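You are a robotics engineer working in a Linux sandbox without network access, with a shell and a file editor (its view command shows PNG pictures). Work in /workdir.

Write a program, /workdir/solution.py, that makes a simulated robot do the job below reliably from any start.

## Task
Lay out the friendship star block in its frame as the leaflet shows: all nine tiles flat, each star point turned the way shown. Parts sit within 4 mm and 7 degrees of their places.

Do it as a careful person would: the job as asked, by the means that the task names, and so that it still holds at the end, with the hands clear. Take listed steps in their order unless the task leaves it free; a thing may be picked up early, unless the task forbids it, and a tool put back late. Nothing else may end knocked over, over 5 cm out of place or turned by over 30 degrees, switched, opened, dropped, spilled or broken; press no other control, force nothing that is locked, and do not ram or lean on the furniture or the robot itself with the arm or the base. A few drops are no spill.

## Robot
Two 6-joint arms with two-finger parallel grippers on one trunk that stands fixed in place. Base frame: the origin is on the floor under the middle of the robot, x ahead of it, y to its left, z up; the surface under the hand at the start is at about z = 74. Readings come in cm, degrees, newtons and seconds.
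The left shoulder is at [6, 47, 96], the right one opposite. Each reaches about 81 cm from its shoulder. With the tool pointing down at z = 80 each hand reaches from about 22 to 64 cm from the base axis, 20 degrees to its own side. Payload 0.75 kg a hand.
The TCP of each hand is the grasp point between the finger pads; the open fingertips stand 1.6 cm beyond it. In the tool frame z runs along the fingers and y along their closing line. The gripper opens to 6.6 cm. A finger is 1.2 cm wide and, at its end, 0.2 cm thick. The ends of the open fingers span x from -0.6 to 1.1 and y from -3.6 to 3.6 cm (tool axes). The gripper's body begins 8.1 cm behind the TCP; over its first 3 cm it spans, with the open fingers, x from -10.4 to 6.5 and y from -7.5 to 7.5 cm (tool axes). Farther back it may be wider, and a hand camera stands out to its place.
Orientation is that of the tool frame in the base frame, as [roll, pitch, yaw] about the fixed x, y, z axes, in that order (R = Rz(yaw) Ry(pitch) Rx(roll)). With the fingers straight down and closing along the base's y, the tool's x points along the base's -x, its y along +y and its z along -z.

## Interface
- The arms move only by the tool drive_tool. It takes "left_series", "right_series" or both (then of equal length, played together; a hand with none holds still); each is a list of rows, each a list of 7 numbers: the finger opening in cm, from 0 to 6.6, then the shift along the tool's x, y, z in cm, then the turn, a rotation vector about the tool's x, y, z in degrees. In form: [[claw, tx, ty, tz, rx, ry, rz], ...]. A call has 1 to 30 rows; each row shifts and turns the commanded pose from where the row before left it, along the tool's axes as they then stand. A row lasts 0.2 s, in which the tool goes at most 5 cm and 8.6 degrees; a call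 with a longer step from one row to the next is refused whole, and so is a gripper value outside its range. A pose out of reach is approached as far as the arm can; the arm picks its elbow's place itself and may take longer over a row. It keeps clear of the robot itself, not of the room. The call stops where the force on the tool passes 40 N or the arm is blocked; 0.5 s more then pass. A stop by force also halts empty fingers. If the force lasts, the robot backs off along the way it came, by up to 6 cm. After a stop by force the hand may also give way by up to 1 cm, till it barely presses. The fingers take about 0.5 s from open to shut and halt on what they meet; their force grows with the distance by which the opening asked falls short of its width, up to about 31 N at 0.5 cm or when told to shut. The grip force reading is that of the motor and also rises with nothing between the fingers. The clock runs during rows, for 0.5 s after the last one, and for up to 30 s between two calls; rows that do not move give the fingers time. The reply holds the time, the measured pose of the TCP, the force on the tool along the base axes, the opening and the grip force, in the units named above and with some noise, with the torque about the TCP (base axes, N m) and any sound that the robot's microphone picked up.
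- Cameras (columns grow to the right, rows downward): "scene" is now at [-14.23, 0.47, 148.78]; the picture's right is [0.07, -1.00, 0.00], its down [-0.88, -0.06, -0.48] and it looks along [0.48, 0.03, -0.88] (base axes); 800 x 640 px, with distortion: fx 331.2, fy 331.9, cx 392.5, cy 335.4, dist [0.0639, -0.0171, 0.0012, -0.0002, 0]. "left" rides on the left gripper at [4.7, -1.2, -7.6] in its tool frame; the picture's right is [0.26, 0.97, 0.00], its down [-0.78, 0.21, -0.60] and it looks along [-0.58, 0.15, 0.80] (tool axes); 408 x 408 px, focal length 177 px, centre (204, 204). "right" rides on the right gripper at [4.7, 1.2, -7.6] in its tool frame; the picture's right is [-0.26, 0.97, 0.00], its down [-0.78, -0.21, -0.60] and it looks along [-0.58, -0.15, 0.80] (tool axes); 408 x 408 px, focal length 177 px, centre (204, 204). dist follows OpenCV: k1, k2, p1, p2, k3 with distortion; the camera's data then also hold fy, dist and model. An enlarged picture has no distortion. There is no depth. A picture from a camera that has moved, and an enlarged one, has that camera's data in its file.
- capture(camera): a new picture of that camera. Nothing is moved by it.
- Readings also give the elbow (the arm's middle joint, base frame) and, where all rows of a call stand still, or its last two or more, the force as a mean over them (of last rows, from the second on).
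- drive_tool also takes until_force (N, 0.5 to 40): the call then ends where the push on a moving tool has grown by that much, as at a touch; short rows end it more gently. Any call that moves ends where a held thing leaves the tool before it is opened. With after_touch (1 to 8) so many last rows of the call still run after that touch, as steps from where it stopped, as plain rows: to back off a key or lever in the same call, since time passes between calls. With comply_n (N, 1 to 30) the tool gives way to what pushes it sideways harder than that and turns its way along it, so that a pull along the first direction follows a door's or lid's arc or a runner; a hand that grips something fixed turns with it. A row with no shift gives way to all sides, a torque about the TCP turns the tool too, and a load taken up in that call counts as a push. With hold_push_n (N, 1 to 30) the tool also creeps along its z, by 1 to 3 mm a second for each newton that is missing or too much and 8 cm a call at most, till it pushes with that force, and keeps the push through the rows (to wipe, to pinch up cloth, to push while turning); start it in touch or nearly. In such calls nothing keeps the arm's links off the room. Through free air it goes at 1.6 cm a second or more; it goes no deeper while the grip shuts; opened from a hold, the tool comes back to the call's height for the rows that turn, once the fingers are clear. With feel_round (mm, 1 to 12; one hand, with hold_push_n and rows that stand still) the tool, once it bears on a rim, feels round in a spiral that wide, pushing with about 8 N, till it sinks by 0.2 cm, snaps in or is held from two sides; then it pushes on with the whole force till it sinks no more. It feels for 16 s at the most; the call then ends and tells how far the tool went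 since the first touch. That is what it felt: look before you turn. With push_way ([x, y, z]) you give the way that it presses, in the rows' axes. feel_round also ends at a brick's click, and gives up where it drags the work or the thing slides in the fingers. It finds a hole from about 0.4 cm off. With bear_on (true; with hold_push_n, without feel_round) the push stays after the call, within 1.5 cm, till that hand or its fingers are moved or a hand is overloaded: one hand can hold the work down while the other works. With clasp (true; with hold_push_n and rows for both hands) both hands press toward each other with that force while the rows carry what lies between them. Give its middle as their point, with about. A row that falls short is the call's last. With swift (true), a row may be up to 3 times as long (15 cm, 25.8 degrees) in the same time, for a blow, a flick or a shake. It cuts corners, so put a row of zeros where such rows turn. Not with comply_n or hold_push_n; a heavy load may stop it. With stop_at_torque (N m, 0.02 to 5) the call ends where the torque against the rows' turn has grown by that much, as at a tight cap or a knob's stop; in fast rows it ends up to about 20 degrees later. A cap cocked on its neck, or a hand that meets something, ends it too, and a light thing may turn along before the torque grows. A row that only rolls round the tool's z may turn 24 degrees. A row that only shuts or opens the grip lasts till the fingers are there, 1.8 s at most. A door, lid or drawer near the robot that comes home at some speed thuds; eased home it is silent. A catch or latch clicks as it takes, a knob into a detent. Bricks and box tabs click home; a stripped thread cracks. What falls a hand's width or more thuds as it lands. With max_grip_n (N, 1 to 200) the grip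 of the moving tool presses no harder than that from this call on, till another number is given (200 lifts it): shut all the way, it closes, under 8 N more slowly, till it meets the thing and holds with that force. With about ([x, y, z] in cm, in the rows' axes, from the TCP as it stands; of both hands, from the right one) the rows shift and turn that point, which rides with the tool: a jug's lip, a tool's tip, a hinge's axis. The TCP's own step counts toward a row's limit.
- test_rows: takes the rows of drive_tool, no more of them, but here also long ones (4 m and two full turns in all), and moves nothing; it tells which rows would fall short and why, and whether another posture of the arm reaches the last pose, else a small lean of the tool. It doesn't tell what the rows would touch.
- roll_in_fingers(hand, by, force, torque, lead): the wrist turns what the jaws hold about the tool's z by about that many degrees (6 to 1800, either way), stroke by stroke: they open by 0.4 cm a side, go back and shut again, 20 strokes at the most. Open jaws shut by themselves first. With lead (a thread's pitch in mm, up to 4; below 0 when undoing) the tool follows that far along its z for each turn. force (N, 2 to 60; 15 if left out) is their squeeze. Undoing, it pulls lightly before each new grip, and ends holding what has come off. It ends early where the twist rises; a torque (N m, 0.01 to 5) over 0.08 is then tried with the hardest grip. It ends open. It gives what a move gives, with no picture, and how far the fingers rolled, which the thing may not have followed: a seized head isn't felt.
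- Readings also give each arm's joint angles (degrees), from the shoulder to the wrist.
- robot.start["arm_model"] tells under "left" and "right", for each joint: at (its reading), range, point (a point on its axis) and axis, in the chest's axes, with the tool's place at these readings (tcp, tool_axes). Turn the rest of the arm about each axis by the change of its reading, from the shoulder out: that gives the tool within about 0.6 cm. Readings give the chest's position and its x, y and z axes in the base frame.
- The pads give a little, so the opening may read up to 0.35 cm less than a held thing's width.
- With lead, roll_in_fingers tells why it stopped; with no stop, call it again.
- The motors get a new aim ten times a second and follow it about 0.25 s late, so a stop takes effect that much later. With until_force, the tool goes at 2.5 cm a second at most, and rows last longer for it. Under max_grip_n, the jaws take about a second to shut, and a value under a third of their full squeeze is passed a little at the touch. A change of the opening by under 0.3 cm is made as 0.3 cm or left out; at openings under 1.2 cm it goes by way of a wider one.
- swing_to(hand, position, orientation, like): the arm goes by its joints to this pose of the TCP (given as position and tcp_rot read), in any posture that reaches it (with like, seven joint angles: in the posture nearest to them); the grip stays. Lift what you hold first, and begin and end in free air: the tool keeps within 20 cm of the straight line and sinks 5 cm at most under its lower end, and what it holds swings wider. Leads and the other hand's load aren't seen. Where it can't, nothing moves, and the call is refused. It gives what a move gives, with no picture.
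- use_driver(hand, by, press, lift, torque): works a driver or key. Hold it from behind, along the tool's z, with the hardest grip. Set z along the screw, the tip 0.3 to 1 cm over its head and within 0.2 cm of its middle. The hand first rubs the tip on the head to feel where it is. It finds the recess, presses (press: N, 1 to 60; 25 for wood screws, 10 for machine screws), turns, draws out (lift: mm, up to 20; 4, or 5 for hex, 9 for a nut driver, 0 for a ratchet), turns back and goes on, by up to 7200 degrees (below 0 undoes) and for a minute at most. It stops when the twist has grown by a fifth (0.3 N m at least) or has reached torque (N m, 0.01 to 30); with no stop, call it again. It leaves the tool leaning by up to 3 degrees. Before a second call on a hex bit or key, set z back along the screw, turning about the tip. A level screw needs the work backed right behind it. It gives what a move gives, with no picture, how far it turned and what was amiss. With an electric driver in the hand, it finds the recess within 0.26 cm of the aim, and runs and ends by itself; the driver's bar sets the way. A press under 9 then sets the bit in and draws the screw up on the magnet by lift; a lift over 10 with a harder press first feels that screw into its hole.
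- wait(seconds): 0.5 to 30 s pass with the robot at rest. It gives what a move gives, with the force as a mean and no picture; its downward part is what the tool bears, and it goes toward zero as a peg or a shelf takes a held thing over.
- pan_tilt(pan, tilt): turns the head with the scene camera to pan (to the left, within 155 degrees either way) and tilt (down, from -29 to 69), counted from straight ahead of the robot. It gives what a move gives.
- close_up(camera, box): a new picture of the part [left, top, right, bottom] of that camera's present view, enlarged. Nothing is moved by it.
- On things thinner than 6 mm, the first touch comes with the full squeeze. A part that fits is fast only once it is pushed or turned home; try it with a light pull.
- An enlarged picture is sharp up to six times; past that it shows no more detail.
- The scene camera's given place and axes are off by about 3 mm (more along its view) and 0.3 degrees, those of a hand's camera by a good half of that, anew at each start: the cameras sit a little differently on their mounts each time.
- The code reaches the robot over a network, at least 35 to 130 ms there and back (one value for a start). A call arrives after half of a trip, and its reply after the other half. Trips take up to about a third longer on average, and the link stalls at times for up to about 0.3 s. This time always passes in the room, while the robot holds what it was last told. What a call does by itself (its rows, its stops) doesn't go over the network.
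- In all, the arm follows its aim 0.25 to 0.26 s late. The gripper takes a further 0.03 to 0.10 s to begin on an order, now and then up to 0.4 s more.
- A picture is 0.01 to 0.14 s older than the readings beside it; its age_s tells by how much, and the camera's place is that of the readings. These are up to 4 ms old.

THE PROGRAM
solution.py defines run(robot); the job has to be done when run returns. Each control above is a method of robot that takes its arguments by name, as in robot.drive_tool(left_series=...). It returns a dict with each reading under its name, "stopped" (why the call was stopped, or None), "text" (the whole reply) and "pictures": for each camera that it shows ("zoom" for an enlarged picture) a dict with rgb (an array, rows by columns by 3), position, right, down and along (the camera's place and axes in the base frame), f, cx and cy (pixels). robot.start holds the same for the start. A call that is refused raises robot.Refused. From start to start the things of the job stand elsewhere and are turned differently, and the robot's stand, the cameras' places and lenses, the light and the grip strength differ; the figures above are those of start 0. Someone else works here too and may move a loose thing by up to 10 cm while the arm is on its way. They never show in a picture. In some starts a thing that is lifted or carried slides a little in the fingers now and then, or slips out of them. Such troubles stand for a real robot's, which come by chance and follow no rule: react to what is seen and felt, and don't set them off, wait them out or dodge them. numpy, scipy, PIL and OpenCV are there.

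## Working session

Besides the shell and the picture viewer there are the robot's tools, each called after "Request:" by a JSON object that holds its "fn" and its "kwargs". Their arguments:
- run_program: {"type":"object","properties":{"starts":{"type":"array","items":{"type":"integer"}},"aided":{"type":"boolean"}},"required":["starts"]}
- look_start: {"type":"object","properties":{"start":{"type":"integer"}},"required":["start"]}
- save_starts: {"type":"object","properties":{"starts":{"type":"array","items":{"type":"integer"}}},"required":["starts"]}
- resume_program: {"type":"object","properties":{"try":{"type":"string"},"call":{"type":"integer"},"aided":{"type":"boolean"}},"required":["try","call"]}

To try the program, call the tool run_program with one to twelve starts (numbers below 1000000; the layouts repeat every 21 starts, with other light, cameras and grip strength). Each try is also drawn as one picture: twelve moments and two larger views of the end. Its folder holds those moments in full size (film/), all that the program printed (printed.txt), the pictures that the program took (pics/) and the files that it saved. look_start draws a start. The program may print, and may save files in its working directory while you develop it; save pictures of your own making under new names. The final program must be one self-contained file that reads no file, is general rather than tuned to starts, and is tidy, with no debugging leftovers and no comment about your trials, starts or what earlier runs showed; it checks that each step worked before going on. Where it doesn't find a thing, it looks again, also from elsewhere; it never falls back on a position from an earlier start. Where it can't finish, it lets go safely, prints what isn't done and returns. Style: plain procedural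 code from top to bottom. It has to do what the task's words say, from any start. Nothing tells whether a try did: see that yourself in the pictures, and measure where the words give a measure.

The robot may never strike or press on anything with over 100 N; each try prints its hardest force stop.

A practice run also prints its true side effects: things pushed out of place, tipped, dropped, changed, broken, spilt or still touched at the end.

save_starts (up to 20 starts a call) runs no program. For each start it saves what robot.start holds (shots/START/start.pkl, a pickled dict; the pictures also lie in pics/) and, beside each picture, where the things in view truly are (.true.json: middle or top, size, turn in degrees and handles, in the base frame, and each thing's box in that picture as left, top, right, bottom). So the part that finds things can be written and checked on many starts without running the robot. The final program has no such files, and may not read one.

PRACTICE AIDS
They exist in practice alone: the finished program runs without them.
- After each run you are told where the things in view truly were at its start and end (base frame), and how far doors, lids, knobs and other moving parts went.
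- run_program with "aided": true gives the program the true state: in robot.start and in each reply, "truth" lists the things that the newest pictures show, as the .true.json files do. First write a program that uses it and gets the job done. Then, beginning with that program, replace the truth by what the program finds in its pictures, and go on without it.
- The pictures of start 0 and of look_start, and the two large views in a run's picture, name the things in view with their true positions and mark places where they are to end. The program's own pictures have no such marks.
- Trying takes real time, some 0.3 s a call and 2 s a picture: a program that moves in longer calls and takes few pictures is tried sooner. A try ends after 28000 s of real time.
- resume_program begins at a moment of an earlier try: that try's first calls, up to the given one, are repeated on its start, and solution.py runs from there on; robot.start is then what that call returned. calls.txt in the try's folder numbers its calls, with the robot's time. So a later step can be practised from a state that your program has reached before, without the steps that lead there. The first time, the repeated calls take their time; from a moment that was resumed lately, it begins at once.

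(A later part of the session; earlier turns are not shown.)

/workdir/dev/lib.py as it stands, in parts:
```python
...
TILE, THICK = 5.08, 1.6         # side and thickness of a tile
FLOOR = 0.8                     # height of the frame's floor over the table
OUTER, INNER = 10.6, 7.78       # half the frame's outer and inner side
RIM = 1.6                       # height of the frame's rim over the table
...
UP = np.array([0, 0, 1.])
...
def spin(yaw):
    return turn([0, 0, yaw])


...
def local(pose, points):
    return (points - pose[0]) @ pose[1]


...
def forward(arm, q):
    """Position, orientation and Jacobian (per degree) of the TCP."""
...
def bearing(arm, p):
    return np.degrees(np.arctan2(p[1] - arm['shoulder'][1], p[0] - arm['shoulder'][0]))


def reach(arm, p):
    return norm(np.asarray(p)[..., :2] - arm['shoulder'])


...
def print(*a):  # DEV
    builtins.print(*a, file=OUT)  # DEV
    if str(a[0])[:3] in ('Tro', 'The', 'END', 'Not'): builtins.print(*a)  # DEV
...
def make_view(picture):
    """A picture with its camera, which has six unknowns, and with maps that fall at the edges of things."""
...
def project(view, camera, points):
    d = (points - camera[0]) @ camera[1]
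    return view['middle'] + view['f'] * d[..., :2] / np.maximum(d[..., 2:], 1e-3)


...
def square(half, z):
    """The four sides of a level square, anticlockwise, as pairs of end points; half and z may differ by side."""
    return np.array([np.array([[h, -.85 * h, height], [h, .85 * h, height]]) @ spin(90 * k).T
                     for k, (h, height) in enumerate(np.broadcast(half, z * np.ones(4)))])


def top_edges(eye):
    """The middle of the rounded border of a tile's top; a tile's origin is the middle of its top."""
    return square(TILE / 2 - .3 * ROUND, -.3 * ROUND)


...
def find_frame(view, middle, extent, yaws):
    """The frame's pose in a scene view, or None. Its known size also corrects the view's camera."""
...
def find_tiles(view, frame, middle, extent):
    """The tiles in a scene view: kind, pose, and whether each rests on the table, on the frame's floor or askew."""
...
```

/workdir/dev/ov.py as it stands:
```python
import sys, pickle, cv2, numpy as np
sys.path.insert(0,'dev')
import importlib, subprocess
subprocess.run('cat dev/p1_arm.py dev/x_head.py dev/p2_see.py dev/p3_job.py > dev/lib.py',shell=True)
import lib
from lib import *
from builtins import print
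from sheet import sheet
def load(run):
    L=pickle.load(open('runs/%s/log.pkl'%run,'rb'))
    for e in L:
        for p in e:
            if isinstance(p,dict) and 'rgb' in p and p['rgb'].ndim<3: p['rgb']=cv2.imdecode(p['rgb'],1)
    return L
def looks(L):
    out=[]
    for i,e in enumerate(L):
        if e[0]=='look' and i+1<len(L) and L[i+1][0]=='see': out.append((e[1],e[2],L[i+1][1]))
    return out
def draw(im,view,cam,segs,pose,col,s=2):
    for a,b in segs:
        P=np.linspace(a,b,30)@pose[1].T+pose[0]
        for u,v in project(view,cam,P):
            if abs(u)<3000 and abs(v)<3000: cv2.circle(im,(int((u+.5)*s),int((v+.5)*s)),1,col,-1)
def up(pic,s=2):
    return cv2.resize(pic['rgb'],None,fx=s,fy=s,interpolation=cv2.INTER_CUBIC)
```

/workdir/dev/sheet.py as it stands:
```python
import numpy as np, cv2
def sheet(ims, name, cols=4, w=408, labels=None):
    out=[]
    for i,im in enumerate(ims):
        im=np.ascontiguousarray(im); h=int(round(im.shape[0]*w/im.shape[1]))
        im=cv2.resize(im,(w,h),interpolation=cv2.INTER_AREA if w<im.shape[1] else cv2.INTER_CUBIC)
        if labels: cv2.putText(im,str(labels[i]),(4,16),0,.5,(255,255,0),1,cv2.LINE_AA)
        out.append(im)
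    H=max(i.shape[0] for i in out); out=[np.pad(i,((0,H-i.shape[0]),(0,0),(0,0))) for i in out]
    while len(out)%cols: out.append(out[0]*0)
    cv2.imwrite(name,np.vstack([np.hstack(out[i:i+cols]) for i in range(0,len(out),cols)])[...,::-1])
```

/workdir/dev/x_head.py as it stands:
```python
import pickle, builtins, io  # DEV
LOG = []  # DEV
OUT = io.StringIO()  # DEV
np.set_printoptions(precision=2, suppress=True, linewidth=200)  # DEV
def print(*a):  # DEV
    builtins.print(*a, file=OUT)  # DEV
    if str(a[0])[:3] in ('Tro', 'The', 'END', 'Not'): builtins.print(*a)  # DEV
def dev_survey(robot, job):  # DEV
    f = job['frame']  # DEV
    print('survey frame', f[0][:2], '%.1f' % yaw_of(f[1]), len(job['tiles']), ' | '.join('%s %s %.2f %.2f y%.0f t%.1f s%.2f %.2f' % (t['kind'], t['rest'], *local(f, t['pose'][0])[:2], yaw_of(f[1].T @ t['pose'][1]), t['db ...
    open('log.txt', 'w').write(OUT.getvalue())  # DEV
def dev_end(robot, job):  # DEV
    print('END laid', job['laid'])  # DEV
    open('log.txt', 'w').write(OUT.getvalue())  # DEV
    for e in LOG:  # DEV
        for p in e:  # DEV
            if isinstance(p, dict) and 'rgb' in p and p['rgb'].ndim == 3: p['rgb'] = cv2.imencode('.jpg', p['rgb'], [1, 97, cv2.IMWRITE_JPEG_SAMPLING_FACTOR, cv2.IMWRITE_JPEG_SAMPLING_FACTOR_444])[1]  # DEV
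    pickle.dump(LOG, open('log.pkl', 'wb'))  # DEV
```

View /workdir/v.png

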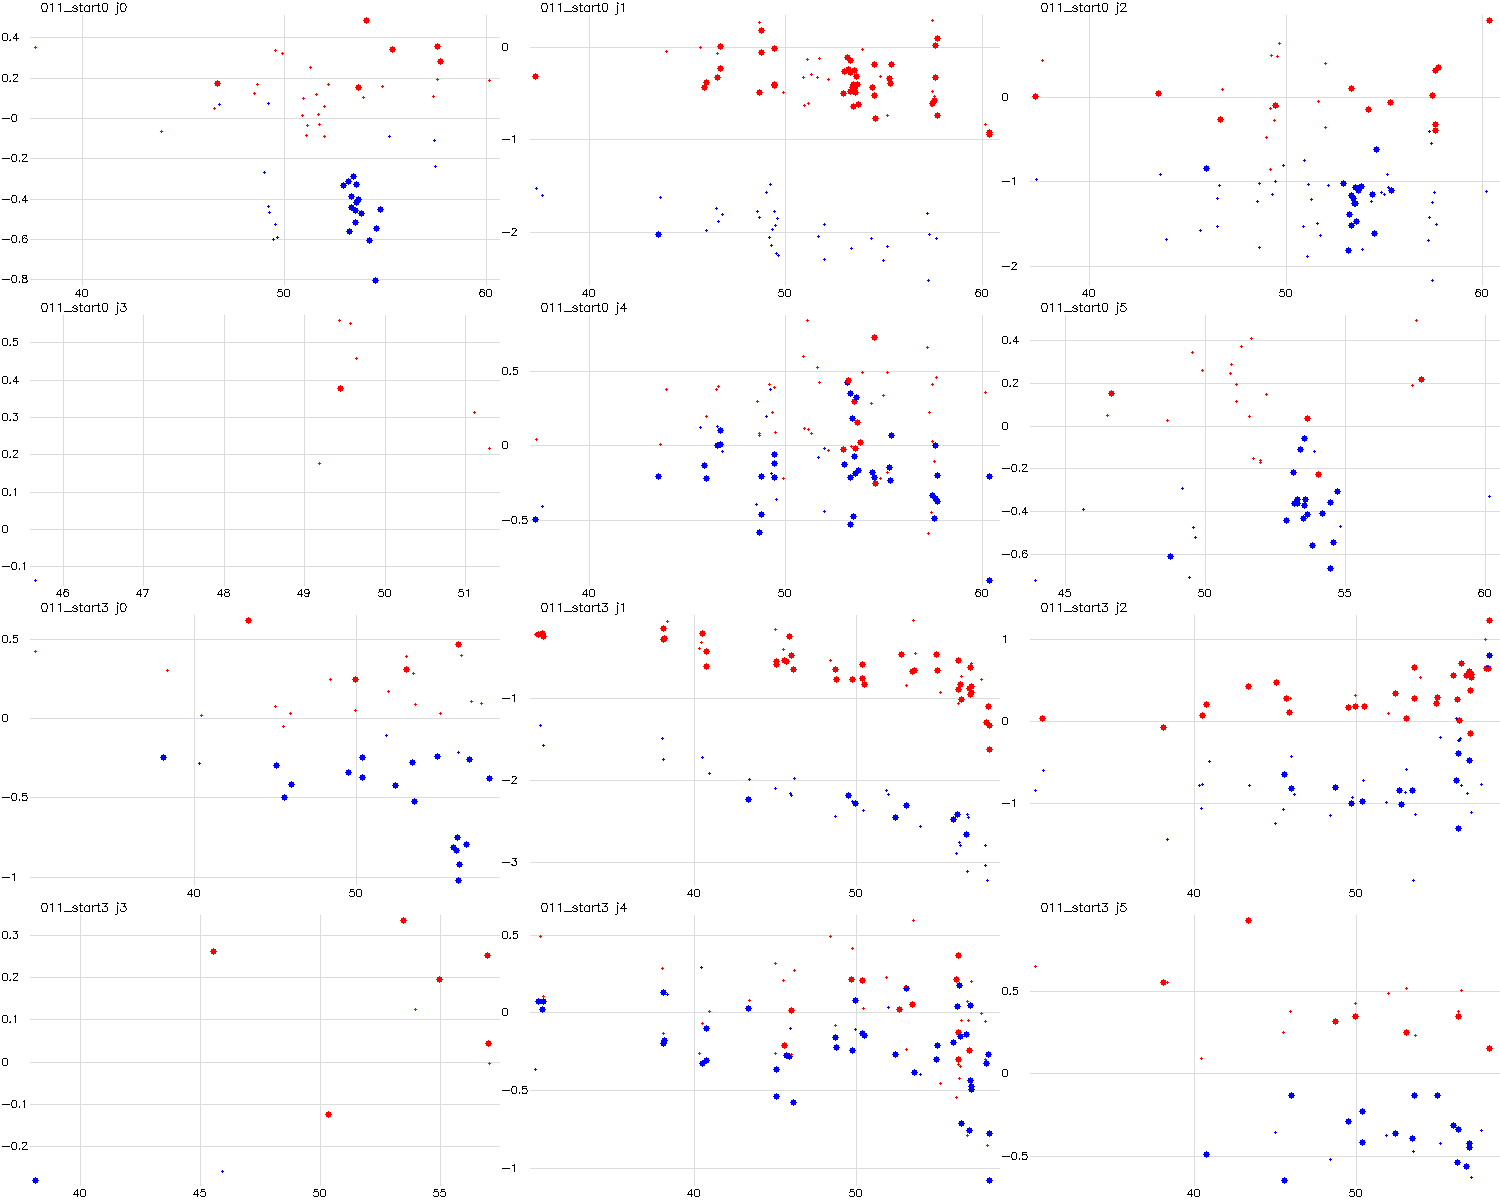

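```bash
cd /workdir && cat > dev/t12.py <<'EOF'
from ov import *
for run in sys.argv[1:]:
    L=load(run)
    M=[e for e in L if e[0]=='move' and e[1]=='right']
    arm=[e[1] for e in L if e[0]=='look' and e[1]['hand']=='right'][0]
    print(run)
    for e in M[:int(95)]:
        _,_,q0,qd,lead,cmd,q,st=e
        p0,pd,p=[forward(arm,x)[0] for x in (q0,qd,q)]
        if pd[2]>90: print('--');continue
        B=spin(bearing(arm,pd))
        print('r%.0f z%.1f st%.2f'%(reach(arm,pd),pd[2]-1.6-74,st),'d',np.round((pd-p0)@B,1),'err',(p-pd)@B,'lead',np.round(lead[[0,1,2,4]],1),'dq',(q-qd)[[0,1,2,4]])
EOF
python dev/t12.py 011_start3 | cut -c1-170
```

```text
011_start3
r39 z5.1 st4.00 d [ 23.4  20.2 -18.5] err [-0.16  0.1   0.08] lead [ 1.  1. -1. -1.] dq [ 0.05 -0.43  0.54 -0.32]
r38 z3.5 st1.00 d [-0.3 -0.7 -1.6] err [ 0.05 -0.05  0.2 ] lead [-1.  1.  1. -1.] dq [-0.1  -0.34  0.07 -0.01]
r38 z0.5 st0.80 d [-0.1  0.1 -3.2] err [ 0.1  -0.06  0.16] lead [-0.  1.  1. -1.] dq [-0.09 -0.23 -0.02 -0.02]
r38 z2.6 st1.50 d [-0.2  0.1  1.9] err [ 0.05 -0.01  0.27] lead [ 1. -1.  1.  1.] dq [ 0.   -0.5   0.18 -0.08]
r38 z0.4 st0.80 d [-0.1  0.  -2.5] err [0.14 0.08 0.12] lead [ 1.   1.   0.5 -1. ] dq [ 0.16 -0.21  0.07 -0.33]
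r38 z4.5 st1.50 d [-0.  -0.1  4. ] err [0.06 0.2  0.22] lead [-1. -1. -1.  1.] dq [ 0.25 -0.25 -0.16  0.33]
r40 z4.5 st3.00 d [ 3.  -7.8 -0.2] err [-0.05 -0.11  0.11] lead [-1.  1. -1.  1.] dq [-0.07 -0.1  -0.11  0.46]
r40 z0.4 st0.80 d [ 0.   0.1 -4.2] err [ 0.11 -0.06  0.23] lead [-0.4  1.   1.  -1. ] dq [-0.08 -0.28 -0.08  0.13]
r40 z6.5 st1.50 d [ 0. -0.  6.] err [ 0.06 -0.04  0.25] lead [-0.1 -1.  -1.   1. ] dq [ 0.02 -0.28 -0.13  0.27]
--
r54 z5.3 st4.00 d [ 45.8  23.5 -19.1] err [-0.31  0.04 -0.08] lead [ 1.  1. -1.  1.] dq [ 0.07 -0.45  1.04 -0.4 ]
r52 z7.3 st4.00 d [-1.6  1.5  2.1] err [ 0.1   0.11 -0.11] lead [ 1. -1.  1. -1.] dq [ 0.18  0.18 -0.1  -0.24]
r52 z9.3 st4.00 d [ 0.  -3.6  2.1] err [-0.06 -0.18 -0.16] lead [-1. -1. -1.  1.] dq [-0.25  0.13  0.09 -0.03]
r54 z6.8 st4.00 d [ 2.1  2.2 -2.3] err [-0.19  0.22 -0.07] lead [ 1.  1. -1.  1.] dq [ 0.26 -0.05  0.24  0.23]
--
r55 z5.3 st4.00 d [ 44.5  22.6 -18.6] err [ 0.02  0.22 -0.07] lead [ 1.  1. -1.  1.] dq [ 0.32  0.44 -0.71  0.65]
r55 z3.6 st1.00 d [-0.3 -0.6 -1.6] err [ 0.11 -0.11 -0.01] lead [-1.  1.  1. -1.] dq [-0.11  0.16 -0.3   0.01]
r55 z0.6 st0.80 d [-0.1  0.1 -3. ] err [ 0.1  -0.09  0.13] lead [ 0.1  1.   1.  -1. ] dq [-0.13 -0.02 -0.22  0.1 ]
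r43 z0.8 st0.70 d [-11.8   2.3   0.1] err [ 0.3  -0.1  -0.02] lead [ 1. -1.  1. -1.] dq [-0.27  0.24 -0.43 -0.23]
r43 z6.4 st1.50 d [0.  0.  5.6] err [0.04 0.06 0.06] lead [ 1. -1. -1.  1.] dq [ 0.07 -0.01 -0.12  0.12]
--
r58 z5.1 st4.00 d [ 38.   15.2 -18.6] err [-0.09  0.26 -0.21] lead [ 1.  1. -1.  1.] dq [ 0.26  0.27 -0.13  0.2 ]
r58 z3.8 st1.00 d [ 0.4 -0.5 -1.1] err [ 0.14  0.06 -0.27] lead [-1.  1. -1. -1.] dq [ 0.03  1.13 -1.71  0.87]
r58 z0.8 st0.80 d [-0.1 -0.1 -2.7] err [ 0.12  0.07 -0.22] lead [-1.  1.  1. -1.] dq [ 0.03  0.84 -1.24  0.57]
r58 z3.2 st1.50 d [-0.2 -0.1  2.6] err [-0.02  0.05 -0.55] lead [-1. -1.  1.  1.] dq [ 0.05  1.05 -1.01  0.5 ]
r58 z1.0 st0.80 d [ 0.  -0.1 -1.6] err [-0.   -0.03 -0.49] lead [-1.  1.  1. -1.] dq [-0.03  0.8  -0.64  0.12]
r58 z3.5 st1.50 d [0.1 0.1 2.9] err [-0.1  -0.13 -0.55] lead [-0.3 -1.  -1.   1. ] dq [-0.09  0.79 -0.5   0.25]
r58 z1.3 st0.80 d [ 0.1  0.1 -1.6] err [ 0.08 -0.09 -0.29] lead [ 0.6  1.   1.  -1. ] dq [-0.09  0.61 -0.65  0.06]
r58 z4.9 st1.50 d [-0.   0.1  4. ] err [-0.    0.14 -0.43] lead [ 1. -1. -1.  1.] dq [ 0.1   1.22 -1.58  1.05]
r50 z4.9 st3.00 d [-6.5 14.   0.4] err [ 0.15  0.29 -0.11] lead [ 1. -1.  1. -1.] dq [ 0.3   0.29 -0.32 -0.09]
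r50 z4.9 st1.00 d [ 0.5 -1.   0.1] err [-0.06  0.01 -0.11] lead [-1.  1. -1.  1.] dq [-0.1   0.09  0.08 -0.01]
r50 z2.8 st0.80 d [ 0.1 -0.  -1.9] err [-0.06 -0.09 -0.23] lead [-0.  1.  1. -1.] dq [-0.13  0.27 -0.   -0.07]
r50 z5.2 st1.50 d [0.1 0.2 2.6] err [-0.05  0.04 -0.24] lead [ 1. -1. -1.  1.] dq [ 0.03  0.37 -0.18  0.17]
r50 z3.0 st0.80 d [ 0. -0. -2.] err [ 0.03  0.02 -0.21] lead [ 0.7  1.   1.  -1. ] dq [ 0.02  0.33 -0.19 -0.06]
r51 z2.8 st0.35 d [ 0.1 -1.2  0. ] err [-0.17  0.03 -0.22] lead [-1.   0.9 -0.  -0.5] dq [0.02 0.25 0.01 0.24]
r50 z2.8 st0.35 d [-0.6  1.6  0.2] err [ 0.12  0.04 -0.17] lead [ 1. -1.  1. -1.] dq [ 0.1   0.28 -0.18 -0.28]
r49 z2.8 st0.35 d [-0.5 -0.8  0.2] err [ 0.11 -0.02 -0.09] lead [-1. -1.  1. -1.] dq [-0.01  0.19 -0.18 -0.19]
r50 z2.8 st0.35 d [ 0.2 -0.2  0.1] err [-0.02 -0.01  0.05] lead [-1.   0.8 -1.   1. ] dq [-0.09 -0.11  0.11 -0.02]
r50 z2.3 st0.25 d [-0.1  0.  -0.6] err [ 0.13 -0.03 -0.08] lead [-0.1  1.   0.4 -1. ] dq [-0.08  0.28 -0.36  0.04]
r50 z6.5 st1.50 d [0.  0.  4.5] err [-0.01  0.01 -0.24] lead [ 0.2 -1.  -1.   1. ] dq [ 0.03  0.26  0.03 -0.21]
--
r48 z5.3 st4.00 d [ 27.9  13.9 -18.9] err [-0.06  0.1  -0.15] lead [ 1.  1. -1.  1.] dq [ 0.1   0.04  0.25 -0.29]
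r49 z3.9 st1.00 d [ 0.3 -0.2 -1.3] err [ 0.03  0.1  -0.09] lead [-0.6  1.  -1.  -1. ] dq [ 0.11  0.15 -0.09 -0.04]
r49 z0.9 st0.80 d [-0.  -0.1 -2.9] err [ 0.11  0.02 -0.1 ] lead [-1.  1.  1. -1.] dq [ 0.09  0.27 -0.31  0.02]
r49 z4.7 st1.50 d [-0.1  0.   4. ] err [ 0.02 -0.04 -0.21] lead [-0.7 -1.  -1.   1. ] dq [-0.05  0.45 -0.38  0.28]
r53 z4.7 st3.00 d [ 7.9 18.   0.2] err [-0.07  0.04 -0.17] lead [ 1.  1. -1.  1.] dq [-0.04  0.35 -0.32  0.43]
r54 z4.7 st1.00 d [ 0.5 -0.7  0.2] err [-0.07 -0.11 -0.14] lead [-1.  1. -1.  1.] dq [-0.07  0.18 -0.06  0.14]
r54 z2.7 st0.80 d [ 0.1  0.1 -1.9] err [ 0.04  0.01 -0.02] lead [-0.3  1.   1.  -1. ] dq [-0.12  0.17 -0.28  0.18]
r53 z2.7 st0.35 d [-0.1 -1.3  0. ] err [ 0.11  0.2  -0.14] lead [-1. -1.  1. -1.] dq [ 0.17  0.48 -0.66  0.3 ]
r53 z2.6 st0.35 d [-0.5  1.7  0.1] err [ 0.04 -0.03 -0.29] lead [ 1. -1.  1. -1.] dq [ 0.04  0.32 -0.03 -0.36]
r52 z2.6 st0.35 d [-0.7 -0.8  0.3] err [ 0.03  0.1  -0.26] lead [-1. -1.  1. -1.] dq [ 0.07  0.46 -0.34  0.07]
r53 z2.7 st0.35 d [ 0.2 -0.4  0.3] err [0.02 0.12 0.17] lead [-1. -0. -1.  1.] dq [ 0.11 -0.16 -0.05  0.18]
r53 z2.6 st0.35 d [ 0.2 -0.3 -0.3] err [-0.02  0.12 -0.02] lead [-1.  1. -1.  1.] dq [ 0.12 -0.03  0.11 -0.1 ]
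r53 z2.4 st0.25 d [ 0.1 -0.2 -0.2] err [0.22 0.01 0.03] lead [-1.   1.  -1.  -0.8] dq [-0.01  0.2  -0.46 -0.06]
r53 z6.6 st1.50 d [0.  0.  4.1] err [-0.07 -0.04 -0.28] lead [-1. -1. -1.  1.] dq [-0.01  0.32 -0.03  0.03]
--
r30 z5.4 st4.00 d [ 11.2  15.8 -19.1] err [0.06 0.01 0.16] lead [ 1.  1. -1. -1.] dq [-0.07 -0.27 -0.06  0.16]
r30 z3.9 st1.00 d [ 0.3 -0.3 -1.7] err [0.25 0.04 0.16] lead [-1.  1. -1. -1.] dq [-0.03 -0.25 -0.11 -0.27]
r30 z0.9 st0.80 d [-0.3 -0.1 -3.2] err [ 0.21 -0.03  0.16] lead [-0.7  1.   1.  -1. ] dq [-0.08 -0.29 -0.04 -0.22]
r30 z2.9 st1.50 d [-0.4  0.1  1.9] err [ 0.24 -0.07  0.33] lead [ 0.4 -1.   1.   1. ] dq [-0.13 -0.66  0.08 -0.29]
r30 z0.7 st0.80 d [-0.2  0.1 -2.5] err [0.15 0.01 0.13] lead [ 1.  1.  1. -1.] dq [ 0.1  -0.28  0.05 -0.27]
r30 z4.8 st1.50 d [ 0.  -0.1  4. ] err [0.3  0.05 0.32] lead [-1. -1. -1.  1.] dq [ 0.09 -0.42 -0.29  0.1 ]
r57 z4.8 st3.00 d [27.7 10.5 -0.4] err [-0.09 -0.07 -0.17] lead [ 1.  1. -1.  1.] dq [-0.05  0.24 -0.12  0.25]
r57 z4.8 st1.00 d [ 0.6 -0.5  0.3] err [-0.06 -0.11 -0.17] lead [-1.  1. -1.  1.] dq [-0.09  0.39 -0.43  0.44]
r57 z2.8 st0.80 d [ 0.1  0.1 -1.9] err [ 0.04 -0.03 -0.16] lead [-0.1  1.   1.  -1. ] dq [-0.14  0.43 -0.54  0.27]
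r57 z5.1 st1.50 d [-0.1  0.1  2.5] err [-0.17 -0.01 -0.58] lead [ 1.  -1.  -0.1  1. ] dq [-0.1   1.12 -1.03  0.99]
r57 z2.9 st0.80 d [ 0.2  0.  -1.6] err [ 0.07 -0.04 -0.07] lead [ 1.  1.  1. -1.] dq [-0.08  0.36 -0.58  0.29]
r57 z2.8 st0.35 d [-0.4 -1.5 -0.1] err [ 0.1   0.45 -0.38] lead [-1. -1.  1. -1.] dq [ 0.44  0.66 -0.57 -0.06]
r57 z2.8 st0.35 d [-0.2  1.6  0.4] err [-0.32 -0.05 -0.34] lead [ 1. -1.  1.  1.] dq [-0.12  0.32  0.09  0.5 ]
r56 z2.8 st0.35 d [-0.4 -1.   0.3] err [ 0.14  0.51 -0.19] lead [-1. -1.  1. -1.] dq [ 0.46  0.48 -0.56 -0.01]
r56 z2.8 st0.35 d [ 0.1 -0.7  0.2] err [0.14 0.51 0.23] lead [-1.  -0.1 -1.   1. ] dq [ 0.48 -0.15 -0.17 -0.01]
r56 z2.8 st0.35 d [ 0.1 -0.7 -0.3] err [ 0.01  0.66 -0.14] lead [-1.  1. -1.  1.] dq [ 0.67  0.4  -0.5   0.33]
r56 z2.4 st0.25 d [-0.1 -0.6 -0.2] err [ 0.09  0.61 -0.15] lead [-1. -1.  1. -1.] dq [ 0.57  0.16 -0.01 -0.38]
r56 z6.6 st1.50 d [-0.   0.   4.4] err [-0.1   0.01 -0.41] lead [-1. -1. -1.  1.] dq [ 0.03  0.76 -0.67  0.62]
--
r57 z6.1 st4.00 d [ 44.5  21.1 -18.4] err [-0.13  0.31 -0.19] lead [ 1.  1. -1.  1.] dq [ 0.24  0.08  0.22 -0.01]
r57 z5.1 st1.00 d [-0.  -0.1 -0.8] err [-0.06  0.12 -0.36] lead [-1. -1.  1. -1.] dq [ 0.07  0.67 -0.61  0.55]
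r57 z2.1 st0.80 d [ 0.1 -0.1 -2.6] err [-0.02 -0.04 -0.26] lead [-1.  1.  1. -1.] dq [-0.03  0.45 -0.38  0.24]
r57 z4.5 st1.50 d [0.  0.1 2.7] err [-0.15 -0.07 -0.4 ] lead [-0.5 -1.  -0.8  1. ] dq [-0.06  0.46 -0.13  0.25]
r57 z2.3 st0.80 d [ 0.1  0.1 -1.8] err [-0.03 -0.06 -0.19] lead [ 0.  1.  1. -1.] dq [-0.06  0.13  0.14 -0.25]
r57 z5.0 st1.50 d [ 0.  -0.   2.9] err [-0.15  0.08 -0.41] lead [ 0.1 -1.  -1.   1. ] dq [ 0.05  0.42 -0.02  0.13]
r46 z4.9 st3.00 d [-6.9 21.4  0.3] err [ 0.17  0.27 -0.01] lead [ 1. -1.  1. -1.] dq [ 0.32  0.16 -0.28 -0.1 ]
r46 z0.8 st0.80 d [-0.2 -0.3 -4.1] err [ 0.13 -0.02  0.24] lead [-1.  1.  1. -1.] dq [-0.02 -0.25 -0.11  0.08]
r46 z6.6 st1.50 d [-0.   0.   5.6] err [ 0.09 -0.01  0.05] lead [-0.9 -1.  -1.   1. ] dq [ 0.01  0.19 -0.48  0.47]
--
r45 z5.4 st4.00 d [ 41.1  24.3 -18.7] err [-0.09  0.17  0.12] lead [ 1.  1. -1.  1.] dq [ 0.27 -0.34  0.35 -0.12]
r45 z3.9 st1.00 d [-0.1 -0.6 -1.6] err [ 0.18 -0.02  0.11] lead [-1.  1.  1. -1.] dq [-0.06  0.06 -0.39  0.16]
r45 z0.9 st0.80 d [-0.2  0.  -3.1] err [ 0.18 -0.05  0.11] lead [-0.5  1.   1.  -1. ] dq [-0.05  0.1  -0.48  0.34]
r45 z5.0 st1.50 d [-0.1  0.2  4. ] err [ 0.05 -0.07  0.08] lead [ 0.9 -1.  -1.   1. ] dq [-0.15  0.1  -0.36  0.46]
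r56 z5.0 st3.00 d [ 14.5 -16.6  -0.1] err [-0.01 -0.15 -0.22] lead [-1.  1. -1.  1.] dq [-0.14  0.57 -0.67  0.53]
r54 z7.1 st3.00 d [-2.4  0.7  2.3] err [ 0.08 -0.09 -0.27] lead [ 0.6 -1.   1.  -1. ] dq [-0.12  0.57 -0.55  0.2 ]
r56 z5.1 st1.00 d [ 2.5 -0.4 -1.7] err [-0.14  0.12 -0.24] lead [-1.  1. -1.  1.] dq [ 0.12  0.04  0.41 -0.17]
r56 z3.0 st0.80 d [ 0.1 -0.1 -1.8] err [-0.04  0.11 -0.28] lead [-1.  1.  1. -1.] dq [ 0.04  0.34 -0.1  -0.05]
r56 z5.5 st1.50 d [ 0.1 -0.2  2.7] err [-0.08  0.01 -0.44] lead [-1. -1. -1.  1.] dq [ 0.    0.8  -0.69  0.55]
r56 z3.3 st0.80 d [ 0.1 -0.  -1.8] err [ 0.01 -0.06 -0.16] lead [-1.  1.  1. -1.] dq [-0.06  0.52 -0.71  0.51]
```

```bash
cd /workdir && cat runs/011_start3/printed.txt | tail -30; ls runs/011_start3/pics | head; ls runs/011_start3/pics | wc -l; cat shots/3/pics/000_scene.true.json | python -c "
import json,sys
d=json.load(sys.stdin)
print(json.dumps(d)[:2500])"
```

```text
Trouble: the frame is not where it was seen
Trouble: the frame and nine tiles are not all seen
Trouble: a corner tile cannot be gripped
Trouble: a corner tile cannot be gripped
Trouble: a corner tile cannot be gripped
Trouble: a corner tile cannot be gripped
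END laid 4
000_left.json
000_left.png
000_right.json
000_right.png
000_scene.json
000_scene.png
005_scene.json
005_scene.png
006_zoom.json
006_zoom.png
148
{"time_s": 0.0, "things": [{"name": "block frame", "centre": [47.8, -4.5, 74.8], "size": [21.2, 21.2, 1.6], "yaw": -89.0, "tilt": 0, "foot_top_z": [74.0, 75.6], "box": [316, 228, 399, 300]}, {"name": "corner tile", "centre": [49.0, 14.6, 74.8], "size": [5.1, 5.1, 1.6], "yaw": 80.0, "tilt": 0, "foot_top_z": [74.0, 75.6], "box": [278, 261, 299, 278]}, {"name": "star point tile", "centre": [37.3, -25.0, 74.8], "size": [5.1, 5.1, 1.6], "yaw": -168.0, "tilt": 0, "foot_top_z": [74.0, 75.6], "box": [421, 267, 445, 288]}, {"name": "corner tile", "centre": [34.3, -36.0, 74.8], "size": [5.1, 5.1, 1.6], "yaw": -66.0, "tilt": 0, "foot_top_z": [74.0, 75.6], "box": [461, 268, 486, 290]}, {"name": "star point tile", "centre": [55.5, 23.1, 74.8], "size": [5.1, 5.1, 1.6], "yaw": -4.0, "tilt": 0, "foot_top_z": [74.0, 75.6], "box": [247, 248, 267, 266]}, {"name": "centre tile", "centre": [28.7, 25.3, 74.8], "size": [5.1, 5.1, 1.6], "yaw": 99.0, "tilt": 0, "foot_top_z": [74.0, 75.6], "box": [239, 327, 265, 352]}, {"name": "star point tile", "centre": [52.9, -34.0, 74.8], "size": [5.1, 5.1, 1.6], "yaw": -1.0, "tilt": 0, "foot_top_z": [74.0, 75.6], "box": [437, 223, 458, 241]}, {"name": "corner tile", "centre": [60.7, -28.0, 74.8], "size": [5.1, 5.1, 1.6], "yaw": 48.0, "tilt": 0, "foot_top_z": [74.0, 75.6], "box": [411, 207, 432, 226]}, {"name": "star point tile", "centre": [39.4, 21.6, 74.8], "size": [5.1, 5.1, 1.6], "yaw": 0.0, "tilt": 0, "foot_top_z": [74.0, 75.6], "box": [255, 292, 276, 312]}, {"name": "corner tile", "centre": [65.1, 27.9, 74.8], "size": [5.1, 5.1, 1.6], "yaw": -19.0, "tilt": 0, "foot_top_z": [74.0, 75.6], "box": [226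, 227, 250, 243]}]}
```

```bash
cd /workdir && cat > dev/t13.py <<'EOF'
from ov import *
L=load(sys.argv[1])
Z=[e[1] for e in L if e[0]=='zoom']
print([(i,round(z['f'])) for i,z in enumerate(Z)])
ims=[]
for k in map(int,sys.argv[2:]):
    v=make_view(Z[k]); fr=find_frame(v,(48,0),(24,36),np.arange(-45,45,3))
    T=find_tiles(v,fr,fr[0]+(FLOOR+THICK)*UP,(13,13))
    im=up(Z[k]); cam=v['camera'](np.zeros(6))
    for t in T:
        print(t['kind'],t['rest'],local(fr,t['pose'][0]),t['dbg'])
        draw(im,v,cam,top_edges(0),t['pose'],(255,0,0))
    draw(im,v,cam,square(INNER,RIM-.27),fr,(0,0,255)); draw(im,v,cam,square(INNER,FLOOR),fr,(0,255,255))
    c=(project(v,cam,fr[0])*2).astype(int); ims.append(im[max(c[1]-450,0):c[1]+400,max(c[0]-480,0):c[0]+480])
sheet(ims,'v.png',2,960)
EOF
python dev/t13.py 011_start3 11 35
```

```text
[(0, 1233), (1, 546), (2, 546), (3, 546), (4, 546), (5, 546), (6, 546), (7, 2011), (8, 546), (9, 2011), (10, 546), (11, 2006), (12, 546), (13, 2006), (14, 534), (15, 1962), (16, 553), (17, 1932), (18, 523), (19, 1949), (20, 523), (21, 1949), (22, 534), (23, 1953), (24, 534), (25, 1953), (26, 534), (27, 1953), (28, 534), (29, 1953), (30, 534), (31, 1953), (32, 534), (33, 1953)]
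corner floor [ 4.69 -5.17  2.4 ] (np.float32(0.9999912), array([1.  , 0.67, 1.  , 0.56]), np.float64(2.6723327004841484))
point floor [4.86 0.1  2.4 ] (np.float32(0.99994636), array([1.  , 0.61, 1.  , 0.61]), np.float64(2.4121186375046744))
corner askew [4.84 5.3  2.24] (np.float32(0.9976877), array([1. , 0.5, 1. , 0.5]), np.float64(5.527762111976436))Traceback (most recent call last):
  File "/workdir/dev/t13.py", line 7, in <module>
    v=make_view(Z[k]); fr=find_frame(v,(48,0),(24,36),np.arange(-45,45,3))
                ~^^^
IndexError: list index out of range
```

```bash
cd /workdir && python dev/t13.py 011_start3 11 33
```

```text
[(0, 1233), (1, 546), (2, 546), (3, 546), (4, 546), (5, 546), (6, 546), (7, 2011), (8, 546), (9, 2011), (10, 546), (11, 2006), (12, 546), (13, 2006), (14, 534), (15, 1962), (16, 553), (17, 1932), (18, 523), (19, 1949), (20, 523), (21, 1949), (22, 534), (23, 1953), (24, 534), (25, 1953), (26, 534), (27, 1953), (28, 534), (29, 1953), (30, 534), (31, 1953), (32, 534), (33, 1953)]
corner floor [ 4.69 -5.17  2.4 ] (np.float32(0.9999912), array([1.  , 0.67, 1.  , 0.56]), np.float64(2.6723327004841484))
point floor [4.86 0.1  2.4 ] (np.float32(0.99994636), array([1.  , 0.61, 1.  , 0.61]), np.float64(2.4121186375046744))
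corner askew [4.84 5.3  2.24] (np.float32(0.9976877), array([1. , 0.5, 1. , 0.5]), np.float64(5.527762111976436))
corner floor [4.61 5.14 2.4 ] (np.float32(0.9999209), array([1.  , 1.  , 1.  , 0.22]), np.float64(2.50579819802958))
point floor [-0.02 -4.86  2.4 ] (np.float32(0.99916995), array([1.  , 0.61, 1.  , 0.44]), np.float64(2.4968553616456726))
corner floor [ 5.2  -5.19  2.4 ] (np.float32(0.9966845), array([1.  , 0.44, 0.94, 0.94]), np.float64(1.0153189170823695))
point floor [ 5.06 -0.01  2.4 ] (np.float32(0.9946645), array([1.  , 0.94, 1.  , 1.  ]), np.float64(2.2758147163042204))
corner askew [-5.71 -5.04  2.02] (np.float32(0.74872214), array([1., 0., 1., 1.]), np.float64(0.4946119945736395))
```

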